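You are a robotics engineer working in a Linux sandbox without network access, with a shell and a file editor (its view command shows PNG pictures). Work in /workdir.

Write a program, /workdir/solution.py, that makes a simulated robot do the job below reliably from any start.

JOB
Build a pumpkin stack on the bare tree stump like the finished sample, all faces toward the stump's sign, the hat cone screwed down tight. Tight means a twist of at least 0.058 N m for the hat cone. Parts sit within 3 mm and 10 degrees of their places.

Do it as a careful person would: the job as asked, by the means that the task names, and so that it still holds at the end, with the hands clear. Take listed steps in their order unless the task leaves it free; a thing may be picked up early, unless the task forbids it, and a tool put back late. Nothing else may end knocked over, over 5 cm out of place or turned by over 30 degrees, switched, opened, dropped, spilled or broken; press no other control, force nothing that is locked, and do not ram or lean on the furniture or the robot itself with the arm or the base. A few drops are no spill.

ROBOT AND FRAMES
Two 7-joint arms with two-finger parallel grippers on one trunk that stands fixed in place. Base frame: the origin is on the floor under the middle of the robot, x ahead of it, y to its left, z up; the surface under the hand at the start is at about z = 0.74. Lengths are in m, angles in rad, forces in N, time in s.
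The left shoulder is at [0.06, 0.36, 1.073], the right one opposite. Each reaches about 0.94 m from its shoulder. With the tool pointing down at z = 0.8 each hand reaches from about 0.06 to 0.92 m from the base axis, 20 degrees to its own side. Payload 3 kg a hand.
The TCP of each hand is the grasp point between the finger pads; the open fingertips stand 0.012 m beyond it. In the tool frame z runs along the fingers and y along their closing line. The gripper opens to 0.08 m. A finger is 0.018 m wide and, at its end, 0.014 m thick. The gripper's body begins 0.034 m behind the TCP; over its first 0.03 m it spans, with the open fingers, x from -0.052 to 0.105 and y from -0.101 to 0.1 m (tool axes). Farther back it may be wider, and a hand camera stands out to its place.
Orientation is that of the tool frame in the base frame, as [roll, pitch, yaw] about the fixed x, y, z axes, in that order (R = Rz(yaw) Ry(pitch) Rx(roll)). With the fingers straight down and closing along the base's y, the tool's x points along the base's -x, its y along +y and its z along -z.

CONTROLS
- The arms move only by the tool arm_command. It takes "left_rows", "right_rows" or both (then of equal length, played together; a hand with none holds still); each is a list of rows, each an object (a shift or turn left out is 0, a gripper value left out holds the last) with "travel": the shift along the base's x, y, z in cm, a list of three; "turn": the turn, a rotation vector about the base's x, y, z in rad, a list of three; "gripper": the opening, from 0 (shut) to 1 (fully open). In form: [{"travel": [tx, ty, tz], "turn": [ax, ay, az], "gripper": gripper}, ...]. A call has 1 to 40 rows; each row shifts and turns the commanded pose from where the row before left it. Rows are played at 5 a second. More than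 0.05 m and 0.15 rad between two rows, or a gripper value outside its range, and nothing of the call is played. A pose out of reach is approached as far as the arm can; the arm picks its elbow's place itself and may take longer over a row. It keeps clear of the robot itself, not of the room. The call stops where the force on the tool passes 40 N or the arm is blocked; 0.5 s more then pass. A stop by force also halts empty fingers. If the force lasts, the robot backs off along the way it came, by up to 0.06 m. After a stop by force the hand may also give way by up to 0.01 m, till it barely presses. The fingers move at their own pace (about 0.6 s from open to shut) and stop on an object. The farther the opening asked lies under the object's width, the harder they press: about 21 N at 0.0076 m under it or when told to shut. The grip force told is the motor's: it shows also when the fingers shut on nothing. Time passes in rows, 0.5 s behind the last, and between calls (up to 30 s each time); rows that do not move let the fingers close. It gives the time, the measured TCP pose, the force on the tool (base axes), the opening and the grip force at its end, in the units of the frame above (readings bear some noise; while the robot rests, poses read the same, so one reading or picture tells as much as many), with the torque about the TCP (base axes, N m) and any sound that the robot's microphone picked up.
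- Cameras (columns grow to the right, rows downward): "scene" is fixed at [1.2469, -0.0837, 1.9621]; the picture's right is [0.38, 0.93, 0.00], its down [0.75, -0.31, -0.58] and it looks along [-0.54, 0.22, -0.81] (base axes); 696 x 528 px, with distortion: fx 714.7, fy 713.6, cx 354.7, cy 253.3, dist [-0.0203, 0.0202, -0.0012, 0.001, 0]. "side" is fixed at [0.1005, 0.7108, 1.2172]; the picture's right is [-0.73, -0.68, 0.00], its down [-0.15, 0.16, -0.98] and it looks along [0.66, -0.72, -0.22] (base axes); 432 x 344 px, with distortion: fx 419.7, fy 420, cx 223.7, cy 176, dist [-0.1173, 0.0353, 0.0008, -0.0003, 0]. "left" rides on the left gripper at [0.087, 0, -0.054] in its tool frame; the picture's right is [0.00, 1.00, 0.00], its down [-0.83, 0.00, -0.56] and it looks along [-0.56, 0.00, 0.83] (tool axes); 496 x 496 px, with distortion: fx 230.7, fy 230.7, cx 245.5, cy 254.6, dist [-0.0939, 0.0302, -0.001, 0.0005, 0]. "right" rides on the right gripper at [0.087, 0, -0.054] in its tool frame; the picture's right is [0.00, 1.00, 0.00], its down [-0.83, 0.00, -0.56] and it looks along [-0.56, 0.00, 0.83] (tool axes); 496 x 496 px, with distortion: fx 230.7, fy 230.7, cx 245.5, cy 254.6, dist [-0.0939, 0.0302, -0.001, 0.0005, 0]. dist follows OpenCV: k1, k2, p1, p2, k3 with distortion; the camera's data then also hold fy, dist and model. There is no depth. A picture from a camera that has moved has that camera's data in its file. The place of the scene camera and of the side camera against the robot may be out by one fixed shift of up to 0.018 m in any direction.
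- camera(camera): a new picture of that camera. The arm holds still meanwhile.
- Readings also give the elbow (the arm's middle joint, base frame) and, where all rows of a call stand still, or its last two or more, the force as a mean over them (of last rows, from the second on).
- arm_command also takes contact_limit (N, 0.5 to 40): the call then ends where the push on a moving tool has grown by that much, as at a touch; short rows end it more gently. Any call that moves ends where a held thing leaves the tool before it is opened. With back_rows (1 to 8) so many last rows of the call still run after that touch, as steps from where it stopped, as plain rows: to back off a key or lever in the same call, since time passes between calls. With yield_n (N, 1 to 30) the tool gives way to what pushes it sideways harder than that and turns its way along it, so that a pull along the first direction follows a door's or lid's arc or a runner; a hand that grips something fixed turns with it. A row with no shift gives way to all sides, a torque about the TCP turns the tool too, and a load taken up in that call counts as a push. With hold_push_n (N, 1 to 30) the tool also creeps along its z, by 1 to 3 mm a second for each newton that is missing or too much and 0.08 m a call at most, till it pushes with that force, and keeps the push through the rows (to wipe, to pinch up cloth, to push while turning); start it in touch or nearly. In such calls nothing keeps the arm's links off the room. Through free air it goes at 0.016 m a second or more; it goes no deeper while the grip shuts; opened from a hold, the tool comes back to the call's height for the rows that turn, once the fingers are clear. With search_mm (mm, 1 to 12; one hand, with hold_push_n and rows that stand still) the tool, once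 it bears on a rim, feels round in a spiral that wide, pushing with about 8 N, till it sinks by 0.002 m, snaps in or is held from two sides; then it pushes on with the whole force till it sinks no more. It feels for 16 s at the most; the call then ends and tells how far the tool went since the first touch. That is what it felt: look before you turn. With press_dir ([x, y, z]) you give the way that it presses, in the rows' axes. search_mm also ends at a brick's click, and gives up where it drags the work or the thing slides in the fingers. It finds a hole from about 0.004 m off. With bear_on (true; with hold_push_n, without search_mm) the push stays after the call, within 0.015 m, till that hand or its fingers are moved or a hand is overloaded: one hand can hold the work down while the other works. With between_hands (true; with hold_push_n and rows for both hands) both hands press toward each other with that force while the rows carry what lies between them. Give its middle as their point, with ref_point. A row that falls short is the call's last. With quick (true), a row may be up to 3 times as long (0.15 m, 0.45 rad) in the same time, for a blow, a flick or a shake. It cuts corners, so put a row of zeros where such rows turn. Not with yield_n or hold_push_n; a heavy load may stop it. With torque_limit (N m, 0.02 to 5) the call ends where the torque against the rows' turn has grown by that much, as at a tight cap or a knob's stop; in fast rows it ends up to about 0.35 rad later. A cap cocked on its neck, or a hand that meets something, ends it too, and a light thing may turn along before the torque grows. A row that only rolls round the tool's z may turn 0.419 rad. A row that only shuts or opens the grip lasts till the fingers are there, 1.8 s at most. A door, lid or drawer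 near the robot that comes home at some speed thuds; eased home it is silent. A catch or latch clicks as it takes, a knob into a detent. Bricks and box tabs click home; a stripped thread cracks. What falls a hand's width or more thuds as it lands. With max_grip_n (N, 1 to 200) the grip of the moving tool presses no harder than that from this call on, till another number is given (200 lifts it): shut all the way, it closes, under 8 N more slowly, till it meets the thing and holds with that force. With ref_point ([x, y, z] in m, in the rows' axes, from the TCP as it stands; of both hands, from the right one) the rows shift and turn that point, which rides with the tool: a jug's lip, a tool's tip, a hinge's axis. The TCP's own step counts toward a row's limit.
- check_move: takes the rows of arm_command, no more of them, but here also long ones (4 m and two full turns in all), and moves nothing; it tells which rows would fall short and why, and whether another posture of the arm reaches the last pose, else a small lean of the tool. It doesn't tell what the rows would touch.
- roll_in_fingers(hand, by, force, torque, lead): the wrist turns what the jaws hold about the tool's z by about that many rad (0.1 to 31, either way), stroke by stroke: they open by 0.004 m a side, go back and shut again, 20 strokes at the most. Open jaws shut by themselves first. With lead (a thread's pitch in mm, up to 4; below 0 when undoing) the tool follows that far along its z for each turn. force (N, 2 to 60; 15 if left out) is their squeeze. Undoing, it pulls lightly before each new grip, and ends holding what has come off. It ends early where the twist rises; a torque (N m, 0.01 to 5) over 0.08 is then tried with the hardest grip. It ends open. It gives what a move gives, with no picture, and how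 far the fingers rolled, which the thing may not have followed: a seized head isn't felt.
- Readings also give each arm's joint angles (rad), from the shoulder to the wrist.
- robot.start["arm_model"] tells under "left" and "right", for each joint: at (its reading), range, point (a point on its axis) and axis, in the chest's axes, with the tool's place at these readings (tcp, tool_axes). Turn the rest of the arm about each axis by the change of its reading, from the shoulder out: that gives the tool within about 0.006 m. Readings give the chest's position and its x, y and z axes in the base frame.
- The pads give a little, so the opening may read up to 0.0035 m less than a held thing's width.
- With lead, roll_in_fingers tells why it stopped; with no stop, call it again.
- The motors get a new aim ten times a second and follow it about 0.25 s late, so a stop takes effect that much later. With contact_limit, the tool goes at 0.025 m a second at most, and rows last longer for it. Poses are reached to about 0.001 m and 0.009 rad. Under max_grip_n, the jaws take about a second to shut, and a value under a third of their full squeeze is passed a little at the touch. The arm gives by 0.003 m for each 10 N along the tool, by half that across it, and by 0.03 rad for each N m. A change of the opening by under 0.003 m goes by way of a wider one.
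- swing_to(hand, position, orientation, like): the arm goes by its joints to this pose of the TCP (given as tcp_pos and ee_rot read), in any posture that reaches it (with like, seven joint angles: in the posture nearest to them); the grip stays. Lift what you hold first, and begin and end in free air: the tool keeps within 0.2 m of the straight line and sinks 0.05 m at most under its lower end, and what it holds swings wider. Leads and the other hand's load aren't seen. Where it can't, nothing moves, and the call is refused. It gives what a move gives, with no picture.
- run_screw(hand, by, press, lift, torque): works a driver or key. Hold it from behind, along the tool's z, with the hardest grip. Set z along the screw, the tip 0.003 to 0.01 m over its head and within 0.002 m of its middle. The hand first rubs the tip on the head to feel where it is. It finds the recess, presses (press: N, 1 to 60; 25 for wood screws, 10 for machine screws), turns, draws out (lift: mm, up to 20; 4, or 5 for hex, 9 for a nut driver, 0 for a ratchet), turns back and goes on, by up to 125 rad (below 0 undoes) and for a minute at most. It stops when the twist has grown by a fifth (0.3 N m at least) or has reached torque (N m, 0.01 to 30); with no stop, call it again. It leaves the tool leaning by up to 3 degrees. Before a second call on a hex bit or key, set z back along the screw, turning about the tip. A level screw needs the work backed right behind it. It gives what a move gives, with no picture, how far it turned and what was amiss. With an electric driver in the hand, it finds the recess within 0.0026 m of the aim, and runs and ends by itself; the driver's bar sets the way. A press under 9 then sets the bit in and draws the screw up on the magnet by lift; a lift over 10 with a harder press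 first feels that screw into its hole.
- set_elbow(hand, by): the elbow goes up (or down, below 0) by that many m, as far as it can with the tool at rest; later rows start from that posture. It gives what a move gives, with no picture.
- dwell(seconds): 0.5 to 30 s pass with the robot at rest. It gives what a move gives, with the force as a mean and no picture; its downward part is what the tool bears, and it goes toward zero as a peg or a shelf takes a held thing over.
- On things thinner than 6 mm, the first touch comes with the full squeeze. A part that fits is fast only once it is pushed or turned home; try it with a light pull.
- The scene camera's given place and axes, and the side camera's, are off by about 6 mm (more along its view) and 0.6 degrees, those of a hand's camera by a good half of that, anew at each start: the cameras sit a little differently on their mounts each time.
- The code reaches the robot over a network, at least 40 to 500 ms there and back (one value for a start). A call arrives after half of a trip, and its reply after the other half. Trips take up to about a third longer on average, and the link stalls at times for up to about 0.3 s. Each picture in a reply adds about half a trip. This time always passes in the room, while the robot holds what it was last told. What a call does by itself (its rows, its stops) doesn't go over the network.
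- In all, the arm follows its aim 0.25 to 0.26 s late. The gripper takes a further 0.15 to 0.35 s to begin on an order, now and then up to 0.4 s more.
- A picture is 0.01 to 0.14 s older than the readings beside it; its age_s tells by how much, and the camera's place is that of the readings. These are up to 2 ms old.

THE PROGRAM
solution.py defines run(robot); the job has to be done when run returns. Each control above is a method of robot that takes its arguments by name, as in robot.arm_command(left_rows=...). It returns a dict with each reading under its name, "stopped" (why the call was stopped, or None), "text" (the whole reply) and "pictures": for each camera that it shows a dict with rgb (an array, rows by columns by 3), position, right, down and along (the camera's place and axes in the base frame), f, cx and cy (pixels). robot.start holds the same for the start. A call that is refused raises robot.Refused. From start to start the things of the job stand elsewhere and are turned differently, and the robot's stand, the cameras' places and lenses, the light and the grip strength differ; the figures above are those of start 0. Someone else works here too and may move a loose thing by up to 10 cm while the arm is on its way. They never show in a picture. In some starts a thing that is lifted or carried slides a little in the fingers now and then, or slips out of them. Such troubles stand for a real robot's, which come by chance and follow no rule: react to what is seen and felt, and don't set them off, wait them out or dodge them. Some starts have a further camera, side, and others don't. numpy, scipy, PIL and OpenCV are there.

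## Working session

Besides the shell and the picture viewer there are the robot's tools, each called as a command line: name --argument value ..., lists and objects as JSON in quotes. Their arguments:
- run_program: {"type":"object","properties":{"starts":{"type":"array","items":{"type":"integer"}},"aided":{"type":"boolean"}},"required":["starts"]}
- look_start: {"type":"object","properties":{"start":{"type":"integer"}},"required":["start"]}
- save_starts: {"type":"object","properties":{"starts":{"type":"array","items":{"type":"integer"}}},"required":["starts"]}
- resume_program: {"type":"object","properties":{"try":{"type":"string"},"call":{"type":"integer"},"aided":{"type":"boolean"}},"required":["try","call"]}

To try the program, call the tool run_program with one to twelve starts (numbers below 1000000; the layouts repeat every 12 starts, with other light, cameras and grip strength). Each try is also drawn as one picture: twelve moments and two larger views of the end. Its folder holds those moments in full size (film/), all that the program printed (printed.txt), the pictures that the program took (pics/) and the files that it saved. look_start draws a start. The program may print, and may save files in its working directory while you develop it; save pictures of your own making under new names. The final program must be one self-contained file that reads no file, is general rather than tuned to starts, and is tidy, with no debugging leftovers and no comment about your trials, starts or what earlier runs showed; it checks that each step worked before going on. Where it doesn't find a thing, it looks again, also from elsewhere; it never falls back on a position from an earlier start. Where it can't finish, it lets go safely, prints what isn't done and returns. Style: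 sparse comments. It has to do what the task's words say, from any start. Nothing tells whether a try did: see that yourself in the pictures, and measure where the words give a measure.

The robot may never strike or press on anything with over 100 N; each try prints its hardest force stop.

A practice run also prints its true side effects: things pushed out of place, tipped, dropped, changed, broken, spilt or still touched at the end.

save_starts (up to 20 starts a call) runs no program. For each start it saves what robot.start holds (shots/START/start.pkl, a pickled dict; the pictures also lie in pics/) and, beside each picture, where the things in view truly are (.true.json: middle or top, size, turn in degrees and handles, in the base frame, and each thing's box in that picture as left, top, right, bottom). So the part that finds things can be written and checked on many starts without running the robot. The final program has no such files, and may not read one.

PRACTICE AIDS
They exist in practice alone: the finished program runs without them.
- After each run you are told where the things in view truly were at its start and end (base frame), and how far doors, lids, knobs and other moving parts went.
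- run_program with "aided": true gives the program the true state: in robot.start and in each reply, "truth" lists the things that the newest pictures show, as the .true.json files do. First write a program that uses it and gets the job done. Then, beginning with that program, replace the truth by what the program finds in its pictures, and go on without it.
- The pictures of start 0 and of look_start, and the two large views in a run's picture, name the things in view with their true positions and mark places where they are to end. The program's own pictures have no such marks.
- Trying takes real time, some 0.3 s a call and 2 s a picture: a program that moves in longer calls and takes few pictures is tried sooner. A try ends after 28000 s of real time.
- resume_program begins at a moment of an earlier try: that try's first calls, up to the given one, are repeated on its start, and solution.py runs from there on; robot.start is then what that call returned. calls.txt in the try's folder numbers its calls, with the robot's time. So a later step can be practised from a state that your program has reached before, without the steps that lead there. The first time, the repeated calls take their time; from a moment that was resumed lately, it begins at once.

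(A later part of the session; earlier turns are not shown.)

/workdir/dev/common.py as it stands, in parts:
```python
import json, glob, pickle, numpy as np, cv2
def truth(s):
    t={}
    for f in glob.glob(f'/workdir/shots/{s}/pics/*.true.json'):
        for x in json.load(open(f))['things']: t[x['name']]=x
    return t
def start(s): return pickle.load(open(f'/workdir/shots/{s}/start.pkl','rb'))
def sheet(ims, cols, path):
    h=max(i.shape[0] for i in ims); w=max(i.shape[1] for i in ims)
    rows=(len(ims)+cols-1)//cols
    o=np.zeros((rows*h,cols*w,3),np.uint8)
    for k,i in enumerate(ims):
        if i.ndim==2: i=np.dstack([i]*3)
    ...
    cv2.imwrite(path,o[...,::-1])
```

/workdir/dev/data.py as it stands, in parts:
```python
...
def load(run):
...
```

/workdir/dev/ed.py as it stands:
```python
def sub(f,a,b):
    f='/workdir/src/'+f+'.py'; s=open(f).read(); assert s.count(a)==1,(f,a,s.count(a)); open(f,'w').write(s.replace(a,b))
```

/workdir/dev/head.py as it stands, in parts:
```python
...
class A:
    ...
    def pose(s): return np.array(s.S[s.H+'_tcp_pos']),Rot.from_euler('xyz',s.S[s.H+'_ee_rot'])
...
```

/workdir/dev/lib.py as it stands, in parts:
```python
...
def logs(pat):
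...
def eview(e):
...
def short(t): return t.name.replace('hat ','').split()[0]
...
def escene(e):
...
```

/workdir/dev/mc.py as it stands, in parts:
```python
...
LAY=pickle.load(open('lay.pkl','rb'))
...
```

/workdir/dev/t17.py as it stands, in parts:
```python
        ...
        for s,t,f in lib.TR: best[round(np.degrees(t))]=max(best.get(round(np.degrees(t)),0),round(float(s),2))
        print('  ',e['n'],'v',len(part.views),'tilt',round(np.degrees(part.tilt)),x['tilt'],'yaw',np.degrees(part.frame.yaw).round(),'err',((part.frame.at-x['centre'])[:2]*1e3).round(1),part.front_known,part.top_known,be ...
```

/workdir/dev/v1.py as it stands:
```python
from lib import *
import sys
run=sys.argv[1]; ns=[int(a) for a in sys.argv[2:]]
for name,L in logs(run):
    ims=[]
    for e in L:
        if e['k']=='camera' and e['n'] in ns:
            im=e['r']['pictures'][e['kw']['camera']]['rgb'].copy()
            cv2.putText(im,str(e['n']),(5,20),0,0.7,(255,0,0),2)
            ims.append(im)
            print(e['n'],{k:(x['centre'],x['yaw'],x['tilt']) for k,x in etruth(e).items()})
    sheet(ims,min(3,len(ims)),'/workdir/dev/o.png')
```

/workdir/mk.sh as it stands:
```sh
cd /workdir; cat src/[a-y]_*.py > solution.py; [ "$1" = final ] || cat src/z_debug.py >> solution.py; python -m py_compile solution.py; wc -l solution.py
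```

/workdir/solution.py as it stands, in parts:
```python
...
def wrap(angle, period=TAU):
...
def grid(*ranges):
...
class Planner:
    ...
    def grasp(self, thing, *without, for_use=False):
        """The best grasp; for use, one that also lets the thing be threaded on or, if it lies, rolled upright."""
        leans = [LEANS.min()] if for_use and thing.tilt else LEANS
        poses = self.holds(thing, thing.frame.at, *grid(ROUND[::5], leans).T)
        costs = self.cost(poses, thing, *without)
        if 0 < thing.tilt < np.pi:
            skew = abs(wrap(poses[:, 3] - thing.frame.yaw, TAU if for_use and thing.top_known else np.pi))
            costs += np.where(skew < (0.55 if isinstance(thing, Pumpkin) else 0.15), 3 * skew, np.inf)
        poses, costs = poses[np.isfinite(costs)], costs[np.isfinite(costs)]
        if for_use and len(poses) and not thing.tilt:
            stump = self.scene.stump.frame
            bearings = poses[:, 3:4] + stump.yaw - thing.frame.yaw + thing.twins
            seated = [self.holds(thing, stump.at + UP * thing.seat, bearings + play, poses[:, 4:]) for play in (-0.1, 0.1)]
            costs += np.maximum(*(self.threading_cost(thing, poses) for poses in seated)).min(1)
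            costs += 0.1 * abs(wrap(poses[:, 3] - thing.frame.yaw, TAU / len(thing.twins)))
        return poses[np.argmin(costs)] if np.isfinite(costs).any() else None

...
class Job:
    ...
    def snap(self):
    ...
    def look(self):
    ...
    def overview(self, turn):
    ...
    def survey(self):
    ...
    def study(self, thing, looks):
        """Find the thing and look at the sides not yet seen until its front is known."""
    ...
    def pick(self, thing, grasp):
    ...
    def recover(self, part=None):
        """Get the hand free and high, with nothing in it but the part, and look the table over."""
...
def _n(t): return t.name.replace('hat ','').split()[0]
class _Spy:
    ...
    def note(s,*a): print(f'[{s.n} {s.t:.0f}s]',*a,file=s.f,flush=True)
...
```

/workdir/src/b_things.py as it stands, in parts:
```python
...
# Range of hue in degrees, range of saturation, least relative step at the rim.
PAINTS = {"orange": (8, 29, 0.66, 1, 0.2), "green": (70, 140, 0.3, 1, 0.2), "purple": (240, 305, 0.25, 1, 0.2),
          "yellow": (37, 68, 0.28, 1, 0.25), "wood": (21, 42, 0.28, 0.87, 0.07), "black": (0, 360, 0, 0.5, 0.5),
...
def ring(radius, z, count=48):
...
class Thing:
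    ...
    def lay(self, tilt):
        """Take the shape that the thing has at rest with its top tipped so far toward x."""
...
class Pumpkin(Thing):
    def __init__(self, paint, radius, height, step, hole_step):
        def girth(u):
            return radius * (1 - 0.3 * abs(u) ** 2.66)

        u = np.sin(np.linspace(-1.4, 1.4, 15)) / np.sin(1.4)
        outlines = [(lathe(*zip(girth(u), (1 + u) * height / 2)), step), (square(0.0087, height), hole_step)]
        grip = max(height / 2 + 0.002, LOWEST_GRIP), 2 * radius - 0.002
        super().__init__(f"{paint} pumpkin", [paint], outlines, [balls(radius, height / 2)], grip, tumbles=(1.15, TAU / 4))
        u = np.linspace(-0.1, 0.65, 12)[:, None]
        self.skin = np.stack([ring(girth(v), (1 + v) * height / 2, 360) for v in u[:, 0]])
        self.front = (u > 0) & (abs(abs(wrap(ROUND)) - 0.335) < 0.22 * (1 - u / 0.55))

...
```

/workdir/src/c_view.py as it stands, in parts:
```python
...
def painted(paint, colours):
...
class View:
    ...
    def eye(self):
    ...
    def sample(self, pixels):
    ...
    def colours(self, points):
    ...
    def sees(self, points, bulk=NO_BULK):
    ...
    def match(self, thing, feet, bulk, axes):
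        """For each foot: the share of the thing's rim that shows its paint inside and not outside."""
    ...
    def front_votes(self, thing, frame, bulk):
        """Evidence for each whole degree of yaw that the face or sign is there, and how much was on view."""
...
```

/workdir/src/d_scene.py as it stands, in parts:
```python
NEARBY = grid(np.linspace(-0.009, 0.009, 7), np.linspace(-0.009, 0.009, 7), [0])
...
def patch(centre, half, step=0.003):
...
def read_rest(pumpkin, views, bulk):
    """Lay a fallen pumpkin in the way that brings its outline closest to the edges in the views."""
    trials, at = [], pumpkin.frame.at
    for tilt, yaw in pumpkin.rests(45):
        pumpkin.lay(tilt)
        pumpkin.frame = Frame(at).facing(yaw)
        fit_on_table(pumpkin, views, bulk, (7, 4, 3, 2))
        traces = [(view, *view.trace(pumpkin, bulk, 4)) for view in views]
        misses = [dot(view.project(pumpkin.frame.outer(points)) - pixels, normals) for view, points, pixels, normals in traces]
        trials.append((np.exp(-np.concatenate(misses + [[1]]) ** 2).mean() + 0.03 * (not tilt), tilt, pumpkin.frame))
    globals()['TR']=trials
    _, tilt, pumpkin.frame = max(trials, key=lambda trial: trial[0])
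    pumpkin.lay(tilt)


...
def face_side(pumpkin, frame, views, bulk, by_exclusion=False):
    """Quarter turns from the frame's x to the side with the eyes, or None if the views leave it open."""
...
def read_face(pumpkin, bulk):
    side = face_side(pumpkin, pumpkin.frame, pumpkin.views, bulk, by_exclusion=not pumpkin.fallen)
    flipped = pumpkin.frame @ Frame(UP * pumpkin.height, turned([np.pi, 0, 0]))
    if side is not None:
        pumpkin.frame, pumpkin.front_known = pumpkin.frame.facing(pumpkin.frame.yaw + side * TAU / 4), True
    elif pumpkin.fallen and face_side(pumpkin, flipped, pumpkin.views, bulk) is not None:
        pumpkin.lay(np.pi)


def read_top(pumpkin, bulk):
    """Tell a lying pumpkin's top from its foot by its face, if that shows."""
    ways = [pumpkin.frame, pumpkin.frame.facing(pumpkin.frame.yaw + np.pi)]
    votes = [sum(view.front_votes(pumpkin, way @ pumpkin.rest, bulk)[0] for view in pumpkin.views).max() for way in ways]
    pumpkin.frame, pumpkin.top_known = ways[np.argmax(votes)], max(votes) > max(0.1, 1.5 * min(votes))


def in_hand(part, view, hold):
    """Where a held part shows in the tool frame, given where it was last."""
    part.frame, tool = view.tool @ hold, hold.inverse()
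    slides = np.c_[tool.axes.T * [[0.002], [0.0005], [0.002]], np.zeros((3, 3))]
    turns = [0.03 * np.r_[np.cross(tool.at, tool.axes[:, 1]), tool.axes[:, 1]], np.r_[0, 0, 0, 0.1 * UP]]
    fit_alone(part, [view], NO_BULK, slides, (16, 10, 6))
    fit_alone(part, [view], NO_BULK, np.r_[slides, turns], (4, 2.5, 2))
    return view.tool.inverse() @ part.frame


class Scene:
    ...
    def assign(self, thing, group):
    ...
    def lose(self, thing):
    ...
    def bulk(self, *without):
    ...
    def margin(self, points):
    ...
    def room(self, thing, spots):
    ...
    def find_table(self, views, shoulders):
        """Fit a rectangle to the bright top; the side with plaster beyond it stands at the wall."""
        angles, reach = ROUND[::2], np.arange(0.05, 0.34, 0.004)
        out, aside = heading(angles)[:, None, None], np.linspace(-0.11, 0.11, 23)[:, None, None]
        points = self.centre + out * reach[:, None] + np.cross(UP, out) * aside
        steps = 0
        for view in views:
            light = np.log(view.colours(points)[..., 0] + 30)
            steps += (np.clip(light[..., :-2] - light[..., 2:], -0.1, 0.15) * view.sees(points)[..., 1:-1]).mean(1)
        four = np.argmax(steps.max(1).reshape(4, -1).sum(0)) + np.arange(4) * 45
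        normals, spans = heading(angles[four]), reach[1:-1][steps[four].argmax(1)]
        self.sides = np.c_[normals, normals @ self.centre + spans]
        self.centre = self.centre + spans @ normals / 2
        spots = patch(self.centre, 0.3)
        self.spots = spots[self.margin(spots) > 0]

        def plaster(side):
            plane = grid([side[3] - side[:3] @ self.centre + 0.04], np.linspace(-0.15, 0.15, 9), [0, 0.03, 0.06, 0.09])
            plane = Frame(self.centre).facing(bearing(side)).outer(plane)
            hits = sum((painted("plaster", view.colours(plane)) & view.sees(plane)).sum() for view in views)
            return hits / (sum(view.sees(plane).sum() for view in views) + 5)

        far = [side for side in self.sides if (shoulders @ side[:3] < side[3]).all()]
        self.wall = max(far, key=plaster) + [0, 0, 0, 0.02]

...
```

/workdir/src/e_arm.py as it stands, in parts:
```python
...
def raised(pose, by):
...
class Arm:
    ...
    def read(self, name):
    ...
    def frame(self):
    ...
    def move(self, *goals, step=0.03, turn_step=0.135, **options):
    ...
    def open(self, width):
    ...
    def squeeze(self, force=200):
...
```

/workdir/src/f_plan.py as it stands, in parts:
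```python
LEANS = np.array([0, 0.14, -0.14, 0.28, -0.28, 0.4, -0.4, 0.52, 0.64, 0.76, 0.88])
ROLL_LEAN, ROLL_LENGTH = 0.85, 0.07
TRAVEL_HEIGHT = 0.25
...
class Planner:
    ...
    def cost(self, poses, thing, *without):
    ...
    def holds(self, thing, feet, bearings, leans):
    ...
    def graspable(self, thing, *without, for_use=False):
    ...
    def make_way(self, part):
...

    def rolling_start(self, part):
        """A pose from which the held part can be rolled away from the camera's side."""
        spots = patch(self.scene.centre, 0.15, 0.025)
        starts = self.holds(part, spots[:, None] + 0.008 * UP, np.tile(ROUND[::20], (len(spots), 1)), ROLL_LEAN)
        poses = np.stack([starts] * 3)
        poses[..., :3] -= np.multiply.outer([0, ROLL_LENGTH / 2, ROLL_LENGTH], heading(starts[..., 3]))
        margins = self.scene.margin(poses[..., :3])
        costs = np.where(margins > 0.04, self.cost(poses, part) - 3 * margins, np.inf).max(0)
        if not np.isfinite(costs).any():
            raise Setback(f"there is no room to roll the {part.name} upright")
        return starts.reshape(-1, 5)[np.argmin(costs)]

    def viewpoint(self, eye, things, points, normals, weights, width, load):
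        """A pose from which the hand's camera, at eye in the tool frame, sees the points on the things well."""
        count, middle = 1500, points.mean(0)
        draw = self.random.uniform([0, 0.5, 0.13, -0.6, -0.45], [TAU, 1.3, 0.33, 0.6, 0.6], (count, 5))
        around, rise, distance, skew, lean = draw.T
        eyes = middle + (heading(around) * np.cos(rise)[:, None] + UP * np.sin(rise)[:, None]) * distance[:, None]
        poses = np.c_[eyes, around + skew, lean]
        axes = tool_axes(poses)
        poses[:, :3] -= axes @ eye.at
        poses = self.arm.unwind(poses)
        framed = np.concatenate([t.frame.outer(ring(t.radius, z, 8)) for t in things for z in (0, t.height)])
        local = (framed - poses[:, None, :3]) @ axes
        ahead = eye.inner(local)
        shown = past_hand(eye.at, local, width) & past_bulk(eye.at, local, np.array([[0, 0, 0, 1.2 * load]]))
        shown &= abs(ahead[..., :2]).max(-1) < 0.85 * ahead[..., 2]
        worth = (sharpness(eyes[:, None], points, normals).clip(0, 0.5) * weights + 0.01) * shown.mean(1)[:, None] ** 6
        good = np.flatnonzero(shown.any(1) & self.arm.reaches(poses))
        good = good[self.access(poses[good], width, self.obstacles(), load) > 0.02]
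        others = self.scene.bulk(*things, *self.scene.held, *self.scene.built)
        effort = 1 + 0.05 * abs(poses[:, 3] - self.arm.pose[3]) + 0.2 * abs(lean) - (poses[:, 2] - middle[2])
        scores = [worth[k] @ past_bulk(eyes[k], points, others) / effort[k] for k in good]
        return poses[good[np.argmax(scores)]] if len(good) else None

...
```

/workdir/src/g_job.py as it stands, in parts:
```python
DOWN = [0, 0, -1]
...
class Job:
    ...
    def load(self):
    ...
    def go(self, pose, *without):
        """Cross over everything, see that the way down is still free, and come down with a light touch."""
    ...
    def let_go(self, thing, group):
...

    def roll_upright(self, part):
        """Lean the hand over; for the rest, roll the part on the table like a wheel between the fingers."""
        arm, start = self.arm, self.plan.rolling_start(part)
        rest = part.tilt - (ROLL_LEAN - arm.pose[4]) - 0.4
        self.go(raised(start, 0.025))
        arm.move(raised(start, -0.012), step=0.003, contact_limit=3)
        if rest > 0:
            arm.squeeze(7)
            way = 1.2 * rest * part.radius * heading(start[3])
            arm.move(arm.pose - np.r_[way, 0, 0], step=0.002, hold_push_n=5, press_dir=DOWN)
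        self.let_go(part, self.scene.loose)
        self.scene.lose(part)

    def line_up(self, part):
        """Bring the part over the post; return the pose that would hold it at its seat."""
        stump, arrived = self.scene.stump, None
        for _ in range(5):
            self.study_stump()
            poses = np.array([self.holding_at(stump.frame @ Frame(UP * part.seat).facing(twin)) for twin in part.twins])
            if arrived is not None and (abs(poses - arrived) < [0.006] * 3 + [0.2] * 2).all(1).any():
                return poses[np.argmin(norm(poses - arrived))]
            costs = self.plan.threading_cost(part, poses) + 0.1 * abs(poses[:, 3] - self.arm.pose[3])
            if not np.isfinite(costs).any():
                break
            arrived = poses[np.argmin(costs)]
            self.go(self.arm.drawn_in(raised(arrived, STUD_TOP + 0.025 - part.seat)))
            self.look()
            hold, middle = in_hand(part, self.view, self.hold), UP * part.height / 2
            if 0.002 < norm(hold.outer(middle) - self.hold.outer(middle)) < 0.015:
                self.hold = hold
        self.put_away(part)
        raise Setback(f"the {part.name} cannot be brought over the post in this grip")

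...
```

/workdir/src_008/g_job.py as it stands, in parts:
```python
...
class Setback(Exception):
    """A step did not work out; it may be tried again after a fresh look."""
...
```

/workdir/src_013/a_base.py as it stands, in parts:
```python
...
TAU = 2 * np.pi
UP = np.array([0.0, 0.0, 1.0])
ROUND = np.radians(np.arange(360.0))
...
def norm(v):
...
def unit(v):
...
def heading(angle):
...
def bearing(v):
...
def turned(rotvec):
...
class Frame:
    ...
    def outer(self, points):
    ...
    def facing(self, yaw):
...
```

```bash
cd /workdir/dev; cat > e1.py <<'E'
from ed import *
s=open('/workdir/src/d_scene.py').read()
a=s.index('def read_top'); b=s.index('def in_hand')
s=s[:a]+'''def read_top(pumpkin, bulk):
    """Tell a lying pumpkin's top from its foot by its face, if that shows."""
    body = pumpkin.frame @ pumpkin.rest
    votes = [sum(view.front_votes(pumpkin, way, bulk)[0] for view in pumpkin.views).max() for way in (body, body @ pumpkin.flip)]
    globals()['VT']=votes
    pumpkin.top_known = max(votes) > max(0.1, 1.5 * min(votes))
    if pumpkin.top_known and votes[1] > votes[0]:
        pumpkin.frame = pumpkin.frame.facing(pumpkin.frame.yaw + np.pi)
        pumpkin.lay(np.pi - pumpkin.tilt)


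'''+s[b:]
open('/workdir/src/d_scene.py','w').write(s)
sub('d_scene','''    flipped = pumpkin.frame @ Frame(UP * pumpkin.height, turned([np.pi, 0, 0]))
''','')
sub('d_scene','face_side(pumpkin, flipped, ','face_side(pumpkin, pumpkin.frame @ pumpkin.flip, ')
sub('b_things','''        u = np.linspace(-0.1, 0.65, 12)[:, None]
''','''        u, self.flip = np.linspace(-0.1, 0.65, 12)[:, None], Frame(UP * height, turned([np.pi, 0, 0]))
''')
E
python e1.py; sed -i "s/,best,f'/,best,np.round(getattr(lib,'VT',0),2),f'/" t17.py; python t17.py "cases[:3]+cases[4:5]"; python v1.py 015_start5 114 117
```

```text
015_start2 top (if rolled) 160.0
   98 v 1 tilt 66 66 yaw 128.0 err [0.1 0.6] True False {0: 0.75, 66: 0.81, 90: 0.68} [0.04 0.  ] 0.4s
   100 v 2 tilt 66 66 yaw 138.0 err [0.1 0. ] True False {0: 0.55, 66: 0.75, 90: 0.71} [0.08 0.03] 0.5s
   102 v 3 tilt 66 66 yaw 147.0 err [ 0.1 -0.7] True False {0: 0.43, 66: 0.73, 90: 0.69} [0.   0.01] 0.7s
   103 v 4 tilt 66 66 yaw 151.0 err [ 0.1 -0.8] True False {0: 0.36, 66: 0.75, 90: 0.71} [0.01 0.01] 0.9s
   105 v 5 tilt 66 66 yaw 138.0 err [ 0.2 -0.7] True True {0: 0.38, 66: 0.75, 90: 0.74} [0.27 0.01] 0.8s
   107 v 6 tilt 66 66 yaw 136.0 err [ 0.2 -0.5] True True {0: 0.22, 66: 0.73, 90: 0.66} [1.1  0.01] 0.9s
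015_start5 top (if rolled) 160.0
   107 v 1 tilt 66 66 yaw 152.0 err [-0.3 -0.5] True False {0: 0.71, 66: 0.83, 90: 0.59} [0.08 0.06] 0.3s
   109 v 2 tilt 66 66 yaw 152.0 err [-0.9 -0.5] True True {0: 0.67, 66: 0.83, 90: 0.7} [0.13 0.06] 0.4s
   111 v 3 tilt 66 66 yaw 158.0 err [-0.7 -0.3] True True {0: 0.56, 66: 0.84, 90: 0.76} [0.17 0.06] 0.6s
   112 v 4 tilt 66 66 yaw 156.0 err [-0.7 -0.3] True True {0: 0.58, 66: 0.85, 90: 0.79} [0.17 0.06] 0.7s
   114 v 5 tilt 66 66 yaw 161.0 err [-0.6 -0.3] True True {0: 0.56, 66: 0.84, 90: 0.8} [0.48 0.11] 0.6s
   117 none
015_start3 top (if rolled) 100.0
   149 v 1 tilt 66 66 yaw 90.0 err [0.3 0.5] True False {0: 0.59, 66: 0.67, 90: 0.55} [0.01 0.04] 0.4s
   151 v 2 tilt 66 66 yaw 89.0 err [0.1 0.3] True False {0: 0.62, 66: 0.76, 90: 0.62} [0.03 0.06] 0.3s
   153 v 3 tilt 66 66 yaw 91.0 err [0.2 0.2] True False {0: 0.57, 66: 0.79, 90: 0.65} [0.03 0.06] 0.5s
   154 v 4 tilt 66 66 yaw 91.0 err [0.2 0.2] True False {0: 0.57, 66: 0.82, 90: 0.66} [0.06 0.08] 0.6s
   156 v 5 tilt 66 66 yaw 91.0 err [0.1 0.3] True False {0: 0.55, 66: 0.86, 90: 0.7} [0.07 0.08] 0.6s
   158 v 6 tilt 66 66 yaw 91.0 err [0.  0.4] True False {0: 0.32, 66: 0.77, 90: 0.65} [0.07 0.07] 0.6s
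013_start38 top (if rolled) -165.0
   26 v 1 tilt 90 90 yaw 63.0 err [-0.8 -0.1] True False {0: 0.65, 66: 0.64, 90: 0.8} [0.   0.01] 0.4s
   28 v 2 tilt 90 90 yaw 47.0 err [-0.4  0.4] True False {0: 0.4, 66: 0.63, 90: 0.78} [0.01 0.01] 0.3s
   30 v 3 tilt 90 90 yaw 46.0 err [-0.6  0.9] True False {0: 0.4, 66: 0.56, 90: 0.75} [0.06 0.05] 0.4s
   33 v 4 tilt 90 90 yaw -134.0 err [-0.5  0.7] True False {0: 0.39, 66: 0.58, 90: 0.76} [0.04 0.06] 0.5s
   36 v 5 tilt 90 90 yaw 47.0 err [-0.6  0.5] True False {0: 0.4, 66: 0.58, 90: 0.75} [0.05 0.04] 0.6s
   39 v 6 tilt 90 90 yaw 47.0 err [-0.6  0.5] True False {0: 0.56, 66: 0.61, 90: 0.76} [0.06 0.04] 0.6s
114 {'stump': ([0.541, -0.318, 0.959], -81.0, 0), 'orange': ([0.577, -0.169, 0.9], -65.0, 0), 'green': ([0.45, -0.433, 0.897], -32.0, 0), 'purple': ([0.518, -0.148, 0.901], 107.0, 66), 'brim': ([0.585, -0.443, 0.887], -72.0, 0), 'cone': ([0.684, -0.36, 0.905], 6.0, 0), 'sample': ([0.705, -0.225, 0.979], -90.0, 0)}
117 {'stump': ([0.541, -0.318, 0.959], -81.0, 0), 'orange': ([0.577, -0.169, 0.9], -65.0, 0), 'green': ([0.45, -0.433, 0.897], -32.0, 0), 'purple': ([0.518, -0.148, 0.901], 107.0, 66), 'brim': ([0.585, -0.443, 0.887], -72.0, 0), 'cone': ([0.684, -0.36, 0.905], 6.0, 0), 'sample': ([0.705, -0.225, 0.979], -90.0, 0)}
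```

View /workdir/dev/o.png

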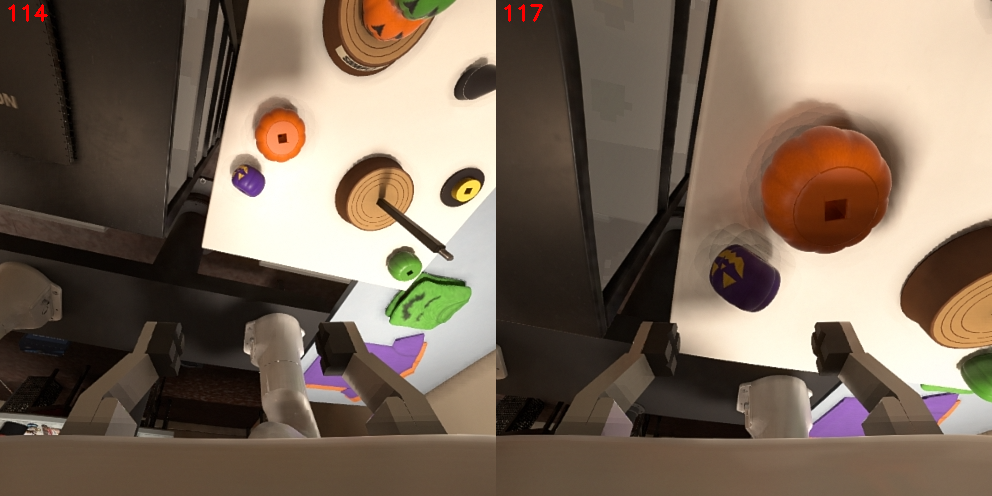

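```bash
cd /workdir/dev; cat > t18.py <<'E'
from lib import *
for name,L in logs('015_start5'):
    e=L[116]; sc,v,P=escene(e); p=sc.parts[2]; p.lay(1.15); p.frame=p.frame.facing(np.radians(160))
    print(sc.sides.round(3),sc.sides[:,3]-sc.sides[:,:3]@p.frame.at)
    pts=p.frame.outer(p.painted); print(v.sees(pts,sc.bulk(p)).mean(),v.sees(pts).mean(),v.match(p,p.frame.at+NEARBY,sc.bulk(p),p.frame.axes).max())
    c=p.frame.at+UP*.02; ray=unit(c-v.eye.at); a=unit(np.cross(ray,UP)); sp=ring(1,0,8)[:,:2]@np.stack([a,np.cross(ray,a)])
    i,o=v.colours(c+.014*sp),v.colours(c+.026*sp); print(np.c_[i,o,(i-o)@p.step,painted('purple',i),cv2.cvtColor(i[None],cv2.COLOR_RGB2HSV)[0]].round(1))
E
python t18.py
```

```text
[[ 1.     0.     0.     0.779]
 [ 0.     1.     0.    -0.05 ]
 [-1.     0.     0.    -0.391]
 [-0.    -1.     0.     0.494]] [0.26215656 0.09862573 0.12584344 0.34537427]
1.0 1.0 0.25
[[ 32.3  13.4  25.5 140.1 121.  103.   47.5   0.  321.6   0.6  32.3]
 [ 53.1  29.8  20.9 119.1 103.1  86.   24.3   0.   16.6   0.6  53.1]
 [ 39.8  18.2  33.1 112.5  93.3  75.3  42.    0.  318.7   0.5  39.8]
 [ 93.6  74.8  72.2 185.1 163.3 142.3  34.1   0.    7.3   0.2  93.6]
 [ 47.2  27.   42.2 252.9 233.  208.1  78.4   0.  314.8   0.4  47.2]
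 [ 38.3  19.3  36.9 255.  242.1 218.8  83.7   1.  304.3   0.5  38.3]
 [ 30.8  13.7  27.7 254.  238.2 214.3  81.3   0.  310.7   0.6  30.8]
 [ 32.6  16.9  30.8 196.7 174.8 152.7  63.    0.  307.    0.5  32.6]]
```

```bash
cd /workdir/dev; cat > t19.py <<'E'
from lib import *
import os
if not os.path.exists('surv.pkl'):
    out=[]
    for pat in ('011*','012*','013*','014*','015*'):
      for name,L in logs(pat):
        es=[e for e in L if 'frames' in e]; k=[i for i,e in enumerate(es) if e.get('sides') is not None]
        if k: out.append((name,es[:k[0]+1]))
    pickle.dump(out,open('surv.pkl','wb'))
for name,es in pickle.load(open('surv.pkl','rb')):
    e=es[-1]; s=e['sides']; sc,v,P=escene(e); views=[eview(x) for x in es[:-1]]
    for v in views: v.mount=e['mount']
    sc.centre[:2]+=(sc.sample.frame.at-sc.centre)[:2]/4
    for _ in range(3): sc.find_table(views,np.array([[.06,.36,1.073],[.06,-.36,1.073]]))
    n=sc.sides
    print(name,len(views),(s[:2,3]+s[2:,3]).round(3),(n[:2,3]+n[2:,3]).round(3),np.degrees(bearing(n[0,:3])).round(),sc.centre[:2].round(3),np.degrees(bearing(sc.wall[:3])).round())
E
python t19.py; python v1.py 015_start5 4 6 8
```

```text
012_start24 3 [0.392 0.392] [0.392 0.388] 46.0 [0.767 0.272] 46.0
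012_start25 3 [0.388 0.388] [0.388 0.388] 44.0 [0.767 0.271] 44.0
012_start26 3 [0.388 0.392] [0.392 0.444] 0.0 [ 0.585 -0.323] 0.0
012_start27 3 [0.392 0.388] [0.392 0.444] 0.0 [ 0.635 -0.32 ] 0.0
012_start28 3 [0.392 0.384] [0.388 0.388] 44.0 [0.731 0.236] 44.0
012_start29 3 [0.392 0.392] [0.388 0.444] 0.0 [ 0.587 -0.272] 0.0
012_start30 3 [0.408 0.388] [0.412 0.388] 46.0 [0.76  0.268] 46.0
012_start31 3 [0.388 0.388] [0.388 0.388] 46.0 [0.73  0.235] 46.0
012_start32 3 [0.388 0.388] [0.388 0.388] 44.0 [0.801 0.307] 44.0
012_start33 3 [0.396 0.388] [0.392 0.388] 44.0 [0.732 0.307] 44.0
012_start34 3 [0.412 0.444] [0.424 0.444] 0.0 [ 0.614 -0.272] 0.0
012_start35 3 [0.388 0.388] [0.388 0.388] 0.0 [ 0.587 -0.299] 0.0
013_start36 3 [0.388 0.388] [0.388 0.388] 44.0 [0.767 0.273] 44.0
013_start37 3 [0.388 0.388] [0.388 0.388] 46.0 [0.766 0.271] 46.0
013_start38 3 [0.388 0.388] [0.392 0.444] 0.0 [ 0.585 -0.322] 0.0
013_start39 3 [0.392 0.444] [0.392 0.444] 0.0 [ 0.635 -0.324] 0.0
013_start40 3 [0.388 0.388] [0.392 0.384] 46.0 [0.731 0.235] 46.0
013_start41 3 [0.416 0.392] [0.416 0.444] 0.0 [ 0.575 -0.274] 0.0
013_start42 3 [0.412 0.384] [0.388 0.388] 46.0 [0.768 0.275] 46.0
013_start43 3 [0.392 0.388] [0.392 0.388] 44.0 [0.732 0.235] 44.0
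013_start44 3 [0.388 0.388] [0.388 0.388] 44.0 [0.803 0.307] 44.0
013_start45 3 [0.392 0.392] [0.392 0.392] 44.0 [0.732 0.306] 44.0
013_start46 3 [0.388 0.388] [0.412 0.44 ] 0.0 [ 0.624 -0.271] 0.0
013_start47 3 [0.388 0.388] [0.388 0.388] 0.0 [ 0.587 -0.299] 0.0
014_start2 3 [0.388 0.448] [0.388 0.444] 0.0 [ 0.586 -0.323] 0.0
014_start5 3 [0.388 0.444] [0.384 0.444] 0.0 [ 0.586 -0.272] 0.0
015_start2 3 [0.388 0.448] [0.392 0.444] 0.0 [ 0.586 -0.323] 0.0
015_start3 3 [0.396 0.444] [0.396 0.444] 0.0 [ 0.635 -0.322] 0.0
015_start5 3 [0.388 0.444] [0.388 0.444] 0.0 [ 0.586 -0.272] 0.0
015_start6 3 [0.388 0.384] [0.388 0.388] 46.0 [0.765 0.274] 46.0
4 {'stump': ([0.541, -0.318, 0.959], -81.0, 0), 'orange': ([0.577, -0.169, 0.9], -65.0, 0), 'green': ([0.45, -0.433, 0.897], -32.0, 0), 'purple': ([0.451, -0.171, 0.894], 180.0, 0), 'brim': ([0.57, -0.428, 0.887], -72.0, 0), 'cone': ([0.443, -0.231, 0.905], -36.0, 0), 'sample': ([0.705, -0.225, 0.979], -90.0, 0)}
6 {'stump': ([0.541, -0.318, 0.959], -81.0, 0), 'orange': ([0.577, -0.169, 0.9], -65.0, 0), 'green': ([0.45, -0.433, 0.897], -32.0, 0), 'purple': ([0.451, -0.171, 0.894], 180.0, 0), 'brim': ([0.57, -0.428, 0.887], -72.0, 0), 'cone': ([0.443, -0.231, 0.905], -36.0, 0), 'sample': ([0.705, -0.225, 0.979], -90.0, 0)}
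8 {'stump': ([0.541, -0.318, 0.959], -81.0, 0), 'orange': ([0.577, -0.169, 0.9], -65.0, 0), 'green': ([0.45, -0.433, 0.897], -32.0, 0), 'purple': ([0.451, -0.171, 0.894], 180.0, 0), 'brim': ([0.57, -0.428, 0.887], -72.0, 0), 'cone': ([0.443, -0.231, 0.905], -36.0, 0), 'sample': ([0.705, -0.225, 0.979], -90.0, 0)}
```

View /workdir/dev/o.png

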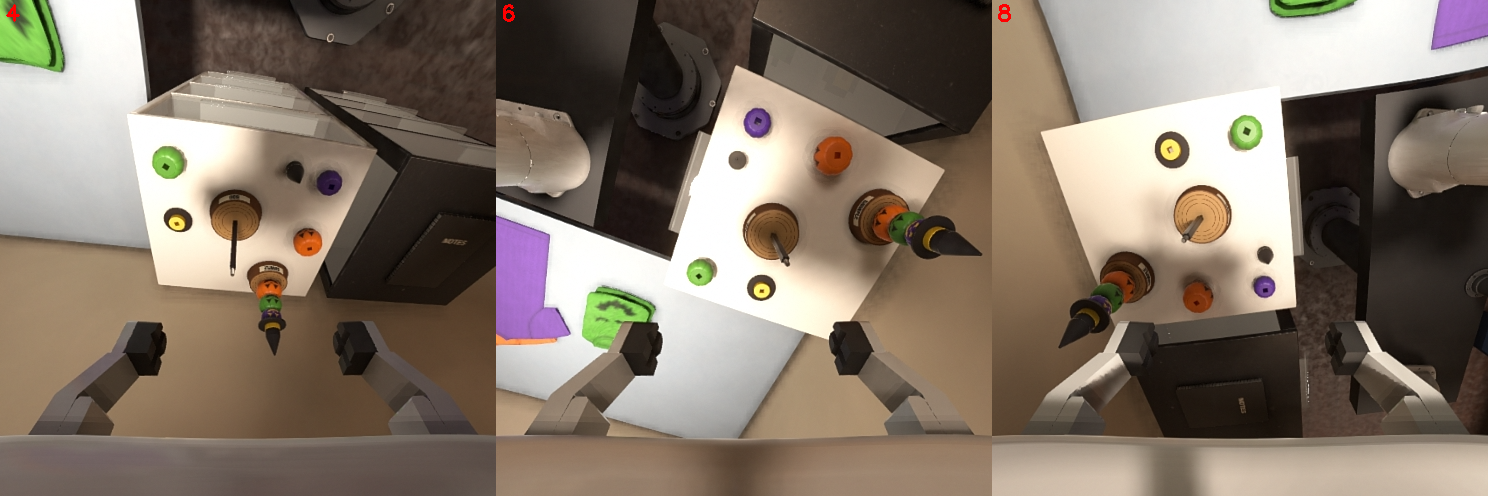

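```bash
cd /workdir/dev; cat > e1.py <<'E'
from ed import *
sub('d_scene','''        normals, spans = heading(angles[four]), reach[1:-1][steps[four].argmax(1)]''','''        normals, spans = heading(angles[four]), reach[1:-1][(steps[four] / reach[1:-1].clip(0.14)).argmax(1)]''')
sub('d_scene','''            steps += (np.clip(light[..., :-2] - light[..., 2:], -0.1, 0.15) * view.sees(points)[..., 1:-1]).mean(1)''',
'''            bright = view.sees(points) & (light > np.median(light[..., :20]) - 0.4)
            steps += (np.clip(light[..., :-2] - light[..., 2:], -0.1, 0.15) * bright[..., :-2]).mean(1)''')
sub('b_things','(240, 305,','(240, 340,')
E
python e1.py; python t19.py | awk '{print $1,$5,$6,$7,$8,$9,$10,$11,$12,$13}' | column -c 200
```

```text
bash: column: command not found
```

```bash
cd /workdir/dev; python t19.py | sed -E 's/ 3 \[[^]]*\]//' | paste - -
```

```text
012_start24 [0.388 0.388] 46.0 [0.766 0.271] 46.0	012_start25 [0.388 0.388] 44.0 [0.767 0.271] 44.0
012_start26 [0.388 0.388] 0.0 [ 0.585 -0.351] 0.0	012_start27 [0.388 0.388] 88.0 [ 0.635 -0.35 ] -2.0
012_start28 [0.388 0.384] 44.0 [0.731 0.235] 44.0	012_start29 [0.388 0.388] 0.0 [ 0.585 -0.301] 0.0
012_start30 [0.388 0.388] 44.0 [0.767 0.273] 44.0	012_start31 [0.26  0.384] 44.0 [0.687 0.192] 44.0
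012_start32 [0.388 0.388] 44.0 [0.802 0.306] 44.0	012_start33 [0.28  0.388] 46.0 [0.693 0.268] 46.0
012_start34 [0.388 0.388] 88.0 [ 0.634 -0.3  ] -2.0	012_start35 [0.388 0.388] 0.0 [ 0.587 -0.299] 0.0
013_start36 [0.388 0.388] 46.0 [0.764 0.272] 46.0	013_start37 [0.388 0.384] 46.0 [0.766 0.271] 46.0
013_start38 [0.388 0.388] 0.0 [ 0.583 -0.35 ] 0.0	013_start39 [0.388 0.388] 0.0 [ 0.633 -0.35 ] 0.0
013_start40 [0.388 0.388] 46.0 [0.73  0.237] 46.0	013_start41 [0.388 0.388] 0.0 [ 0.585 -0.302] 0.0
013_start42 [0.388 0.212] 46.0 [0.827 0.212] 46.0	013_start43 [0.268 0.392] 44.0 [0.689 0.192] 44.0
013_start44 [0.388 0.388] 46.0 [0.801 0.306] 46.0	013_start45 [0.392 0.388] 44.0 [0.73  0.308] 44.0
013_start46 [0.388 0.384] 0.0 [ 0.636 -0.299] 0.0	013_start47 [0.388 0.388] 0.0 [ 0.585 -0.299] 0.0
014_start2 [0.388 0.388] 0.0 [ 0.584 -0.351] 0.0	014_start5 [0.384 0.384] 0.0 [ 0.586 -0.3  ] 0.0
015_start2 [0.388 0.388] 0.0 [ 0.584 -0.351] 0.0	015_start3 [0.388 0.392] 88.0 [ 0.635 -0.35 ] -2.0
015_start5 [0.384 0.388] 0.0 [ 0.586 -0.3  ] 0.0	015_start6 [0.388 0.216] 46.0 [0.826 0.212] 46.0
```

```bash
cd /workdir/dev; python - <<'E'
from ed import *
sub('d_scene','(steps[four] / reach[1:-1].clip(0.14)).argmax(1)','steps[four].argmax(1)')
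E
python t19.py | sed -E 's/ 3 \[[^]]*\]//' | awk '{print $2,$3}' | sort | uniq -c; sed -i 's/np.median(light\[..., :20\]) - 0.4/np.median(light[..., :20]) - 0.55/' ../src/d_scene.py; python t19.py | sed -E 's/ 3 \[[^]]*\]//' | awk '{print $2,$3}' | sort | uniq -c
```

```text
     24 [0.388 0.388]
      4 [0.392 0.388]
      1 [0.392 0.392]
      1 [0.396 0.388]
      2 [0.384 0.388]
      1 [0.388 0.384]
     20 [0.388 0.388]
      1 [0.388 0.392]
      3 [0.392 0.388]
      1 [0.392 0.392]
      2 [0.396 0.388]
```

```bash
cd /workdir; sed -i 's/np.median(light\[..., :20\]) - 0.55/np.median(light[..., :20]) - 0.5/' src/d_scene.py; python - <<'E'
import pickle,glob,re
L=pickle.load(open('/workdir/runs/015_start2/log.pkl','rb'))
for n in (10,12): print(L[n-1]['r']['stopped'],L[n-1]['r']['right_joint angles'],L[n-1]['r']['right_elbow'])
E
grep -l "met something" runs/01[2-5]*/notes.txt; grep -h -B1 "met something" runs/01[2-5]*/notes.txt | cut -c1-220
```

```text
None [-0.068, 0.087, -0.136, 1.766, -0.07, 1.674, -3.339] [0.165, -0.3806, 1.3819]
stopped in row 27 (right hand): the force on the tool changed by as much as was asked; the commanded pose now lies on the row's line, as far along as the tool got [-0.08, 0.169, -0.129, 1.967, -0.054, 1.4, -3.335] [0.1897, -0.3811, 1.3697]
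runs/012_start32/notes.txt
runs/013_start40/notes.txt
runs/015_start2/notes.txt
[638 964s]      settle False [-2.  -0.3 18.4 -0.8  2. ]
[638 964s] SETBACK the hand met something at the hat cone
--
[687 1048s]      settle False [-8.1  1.9 39.2 -2.7 -3. ]
[687 1048s] SETBACK the hand met something at the hat cone
--
[107 301s]      settle False [ 0.  -0.2  6.   0.1 -3. ]
[107 301s] SETBACK the hand met something at the hat brim
--
[12 35s]   call {'contact_limit': 5} z 1.0111 F [-0.4, -0.5, 0.7] M -0.03 | stopped in row 27 (right hand): the force on the tool changed by as much as was asked; the commanded pose now lies on the row's line, as far alo
[12 35s] SETBACK the hand met something on its way down
```

```bash
cd /workdir/dev; cat > e1.py <<'E'
from ed import *
sub('d_scene',"    globals()['VT']=votes\n",'')
sub('d_scene',"    globals()['TR']=trials\n",'')
s=open('/workdir/src/g_job.py').read()
a=s.index('    def roll_upright'); b=s.index('    def line_up')
s=s[:a]+'''    def roll_upright(self, part):
        """Set the part down with the hand leaning over; the brim is also rolled on like a wheel."""
        arm, way = self.arm, 1.7 * part.radius * (part is self.scene.brim)
        start, end = self.plan.rolling_way(part, way)
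        self.go(raised(start, 0.025))
        arm.move(raised(start, -0.014), step=0.003, contact_limit=3)
        if way:
            arm.squeeze(7)
            arm.move(arm.pose + end - start, step=0.002, hold_push_n=5, press_dir=DOWN)
        self.let_go(part, self.scene.loose)
        self.scene.lose(part)

'''+s[b:]
open('/workdir/src/g_job.py','w').write(s)
s=open('/workdir/src/f_plan.py').read()
a=s.index('    def rolling_start'); b=s.index('    def viewpoint')
s=s[:a]+'''    def rolling_way(self, part, length):
        """Start and end of a free way on which the held part is rolled away from the camera's side."""
        spots = patch(self.scene.centre, 0.15, 0.02)
        starts = self.holds(part, spots[:, None] + 0.008 * UP, np.tile(ROUND[::15], (len(spots), 1)), ROLL_LEAN).reshape(-1, 5)
        poses = np.stack([starts] * 3)
        poses[..., :3] -= np.multiply.outer([0, length, length / 2], heading(starts[:, 3]))
        margins = self.scene.margin(poses[..., :3])
        costs = np.where(margins > 0.045, self.cost(poses, part) - 8 * margins.clip(0, 0.1), np.inf).max(0)
        if not np.isfinite(costs).any():
            raise Setback(f"there is no room to roll the {part.name} upright")
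        return poses[:2, np.argmin(costs)]

'''+s[b:]
open('/workdir/src/f_plan.py','w').write(s)
sub('f_plan','ROLL_LEAN, ROLL_LENGTH = 0.85, 0.07','ROLL_LEAN = 0.85')
E
python e1.py; cat > mc3.py <<'E'
from mc import *
def case3(seed):
    R=np.random.default_rng(seed); name,e=LAY[seed%len(LAY)]
    sc,v,P=escene(e); k=R.integers(5); t=sc.parts[k]
    if sc.sides[1,3]+sc.sides[3,3]>.43: sc.sides=sc.sides.copy(); sc.sides[1,3]-=.056
    for p in sc.parts[:k]: sc.assign(p,sc.built)
    for _ in range(1000):
        at=t.frame.at+heading(R.uniform(0,TAU))*R.uniform(.0,.08)
        if sc.margin(at)>.01 and sc.room(t,at[None])[0]>0.002: break
    t.frame=Frame(at).facing(R.uniform(0,TAU)); t.lay(R.choice(list(t.tumbles)+[np.pi]*(k<3))); t.top_known=k>2 or R.random()<.6
    return name,sc,P,t
for seed in eval(sys.argv[1]):
    t0=time.time(); name,sc,P,part=case3(seed); steps=[]; home=sc.stump.frame.at
    try:
        for _ in range(5):
            if P.graspable(part,for_use=True): break
            thing,g,place=P.make_way(part); steps.append(short(thing)+(f'{norm(place.at-home)*100:.0f}' if thing is sc.stump else '')); thing.frame=place
        else: steps.append('LOOP')
        sc.assign(part,sc.held); w=P.rolling_way(part,.048*(part is sc.brim))
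    except Setback as s: steps.append('FAIL '+str(s))
    print(seed,name,short(part),round(np.degrees(part.tilt)),steps,f'{time.time()-t0:.0f}s',flush=True)
E
export OMP_NUM_THREADS=1 OPENBLAS_NUM_THREADS=1; (python mc3.py 'range(0,100)' > m1.txt & python mc3.py 'range(100,200)' > m2.txt; wait); cat m1.txt m2.txt | grep -E 'FAIL|LOOP'; cat m1.txt m2.txt | grep -oE "\[.*\]" | sed -E 's/orange|green|purple/p/g; s/[0-9]+//g'| sort | uniq -c
```

```text
Traceback (most recent call last):
  File "/workdir/dev/mc3.py", line 13, in <module>
    t0=time.time(); name,sc,P,part=case3(seed); steps=[]; home=sc.stump.frame.at
                                   ~~~~~^^^^^^
  File "/workdir/dev/mc3.py", line 10, in case3
    t.frame=Frame(at).facing(R.uniform(0,TAU)); t.lay(R.choice(list(t.tumbles)+[np.pi]*(k<3))); t.top_known=k>2 or R.random()<.6
                                                                               ~~~~~~~^^~~~~
TypeError: can't multiply sequence by non-int of type 'numpy.bool'
Traceback (most recent call last):
  File "/workdir/dev/mc3.py", line 13, in <module>
    t0=time.time(); name,sc,P,part=case3(seed); steps=[]; home=sc.stump.frame.at
                                   ~~~~~^^^^^^
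  File "/workdir/dev/mc3.py", line 10, in case3
    t.frame=Frame(at).facing(R.uniform(0,TAU)); t.lay(R.choice(list(t.tumbles)+[np.pi]*(k<3))); t.top_known=k>2 or R.random()<.6
                                                                               ~~~~~~~^^~~~~
TypeError: can't multiply sequence by non-int of type 'numpy.bool'
```

```bash
cd /workdir/dev; sed -i 's/k=R.integers(5)/k=int(R.integers(5))/' mc3.py; export OMP_NUM_THREADS=1 OPENBLAS_NUM_THREADS=1; (python mc3.py 'range(0,80)' > m1.txt & python mc3.py 'range(100,180)' > m2.txt; wait); cat m1.txt m2.txt | grep -E 'FAIL|LOOP'; cat m1.txt m2.txt | grep -oE "\[.*\]" | sed -E 's/orange|green|purple/p/g; s/[0-9]+//g'| sort | uniq -c
```

```text
7 012_start31 cone 109 ['FAIL the hat cone cannot be reached'] 0s
13 013_start37 cone 109 ['FAIL the hat cone cannot be reached'] 0s
55 012_start31 cone 109 ['FAIL the hat cone cannot be reached'] 0s
73 012_start25 cone 109 ['FAIL the hat cone cannot be reached'] 0s
136 013_start40 cone 109 ['FAIL the hat cone cannot be reached'] 0s
166 013_start46 cone 109 ['FAIL the hat cone cannot be reached'] 0s
169 012_start25 cone 109 ['FAIL the hat cone cannot be reached'] 0s
      7 ['FAIL the hat cone cannot be reached']
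      2 ['brim']
     18 ['cone']
     20 ['p']
      1 ['stump', 'brim']
      7 ['stump', 'cone']
      2 ['stump', 'p']
      2 ['stump']
    101 []
```

```bash
cd /workdir/dev; python - <<'E'
from ed import *
sub('f_plan','(0.55 if isinstance(thing, Pumpkin) else 0.15)','(0.15 if for_use and thing is self.scene.cone else 0.55)')
E
python mc3.py '[7,13,55,73,136,166,169]'; cd ..; cat > dev/x_roll.py <<'E'


_b = Job.build
def _build(self):
    self.survey()
    self.survey = lambda: None
    scene, arm, spy = self.scene, self.arm, self.robot
    rng = np.random.default_rng(int(self.robot.start['left_tcp_pos'][0] * 1e4))
    lg = self.let_go
    def let_go(part, g):
        if part.tilt:
            self.snap(); note('   R', _n(part), 'tilt', spy.T[_n(part)]['tilt'], arm.frame().at[2], arm.read('width'))
        lg(part, g)
    self.let_go = let_go
    place = self.place
    victims = [scene.parts[rng.integers(3)], scene.parts[3 + rng.integers(2)]]
    def place2(part):
        try:
          if part in victims:
            for k in range(1 + (isinstance(part, Pumpkin) and rng.random() < .7)):
                self.study(part, 3)
                bearings = ROUND[::5] if not k else wrap(top + np.pi + np.linspace(-.2, .2, 5))
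                poses = self.plan.holds(part, part.frame.at, *grid(bearings, [-0.4, -0.28, -.14, 0]).T); costs = self.plan.cost(poses, part) + 3 * poses[:, 4]
                if not np.isfinite(costs).any(): break
                self.pick(part, poses[np.argmin(costs)])
                part.tilt = 1.5
                self.roll_upright(part)
                top = arm.pose[3] + np.pi
                self.go(self.overview(-0.6)); self.look()
            scene.lose(part)
        except Setback as e:
            print(e); self.recover()
        place(part)
    self.place = place2
    _b(self)
Job.build = _build
E
bash mk.sh; cat dev/x_roll.py >> solution.py
```

```text
7 012_start31 cone 109 ['FAIL the hat cone cannot be reached'] 0s
13 013_start37 cone 109 ['FAIL the hat cone cannot be reached'] 0s
55 012_start31 cone 109 ['FAIL the hat cone cannot be reached'] 0s
73 012_start25 cone 109 ['FAIL the hat cone cannot be reached'] 0s
136 013_start40 cone 109 ['FAIL the hat cone cannot be reached'] 0s
166 013_start46 cone 109 ['FAIL the hat cone cannot be reached'] 0s
169 012_start25 cone 109 ['stump2', 'cone'] 2s
1454 solution.py
```

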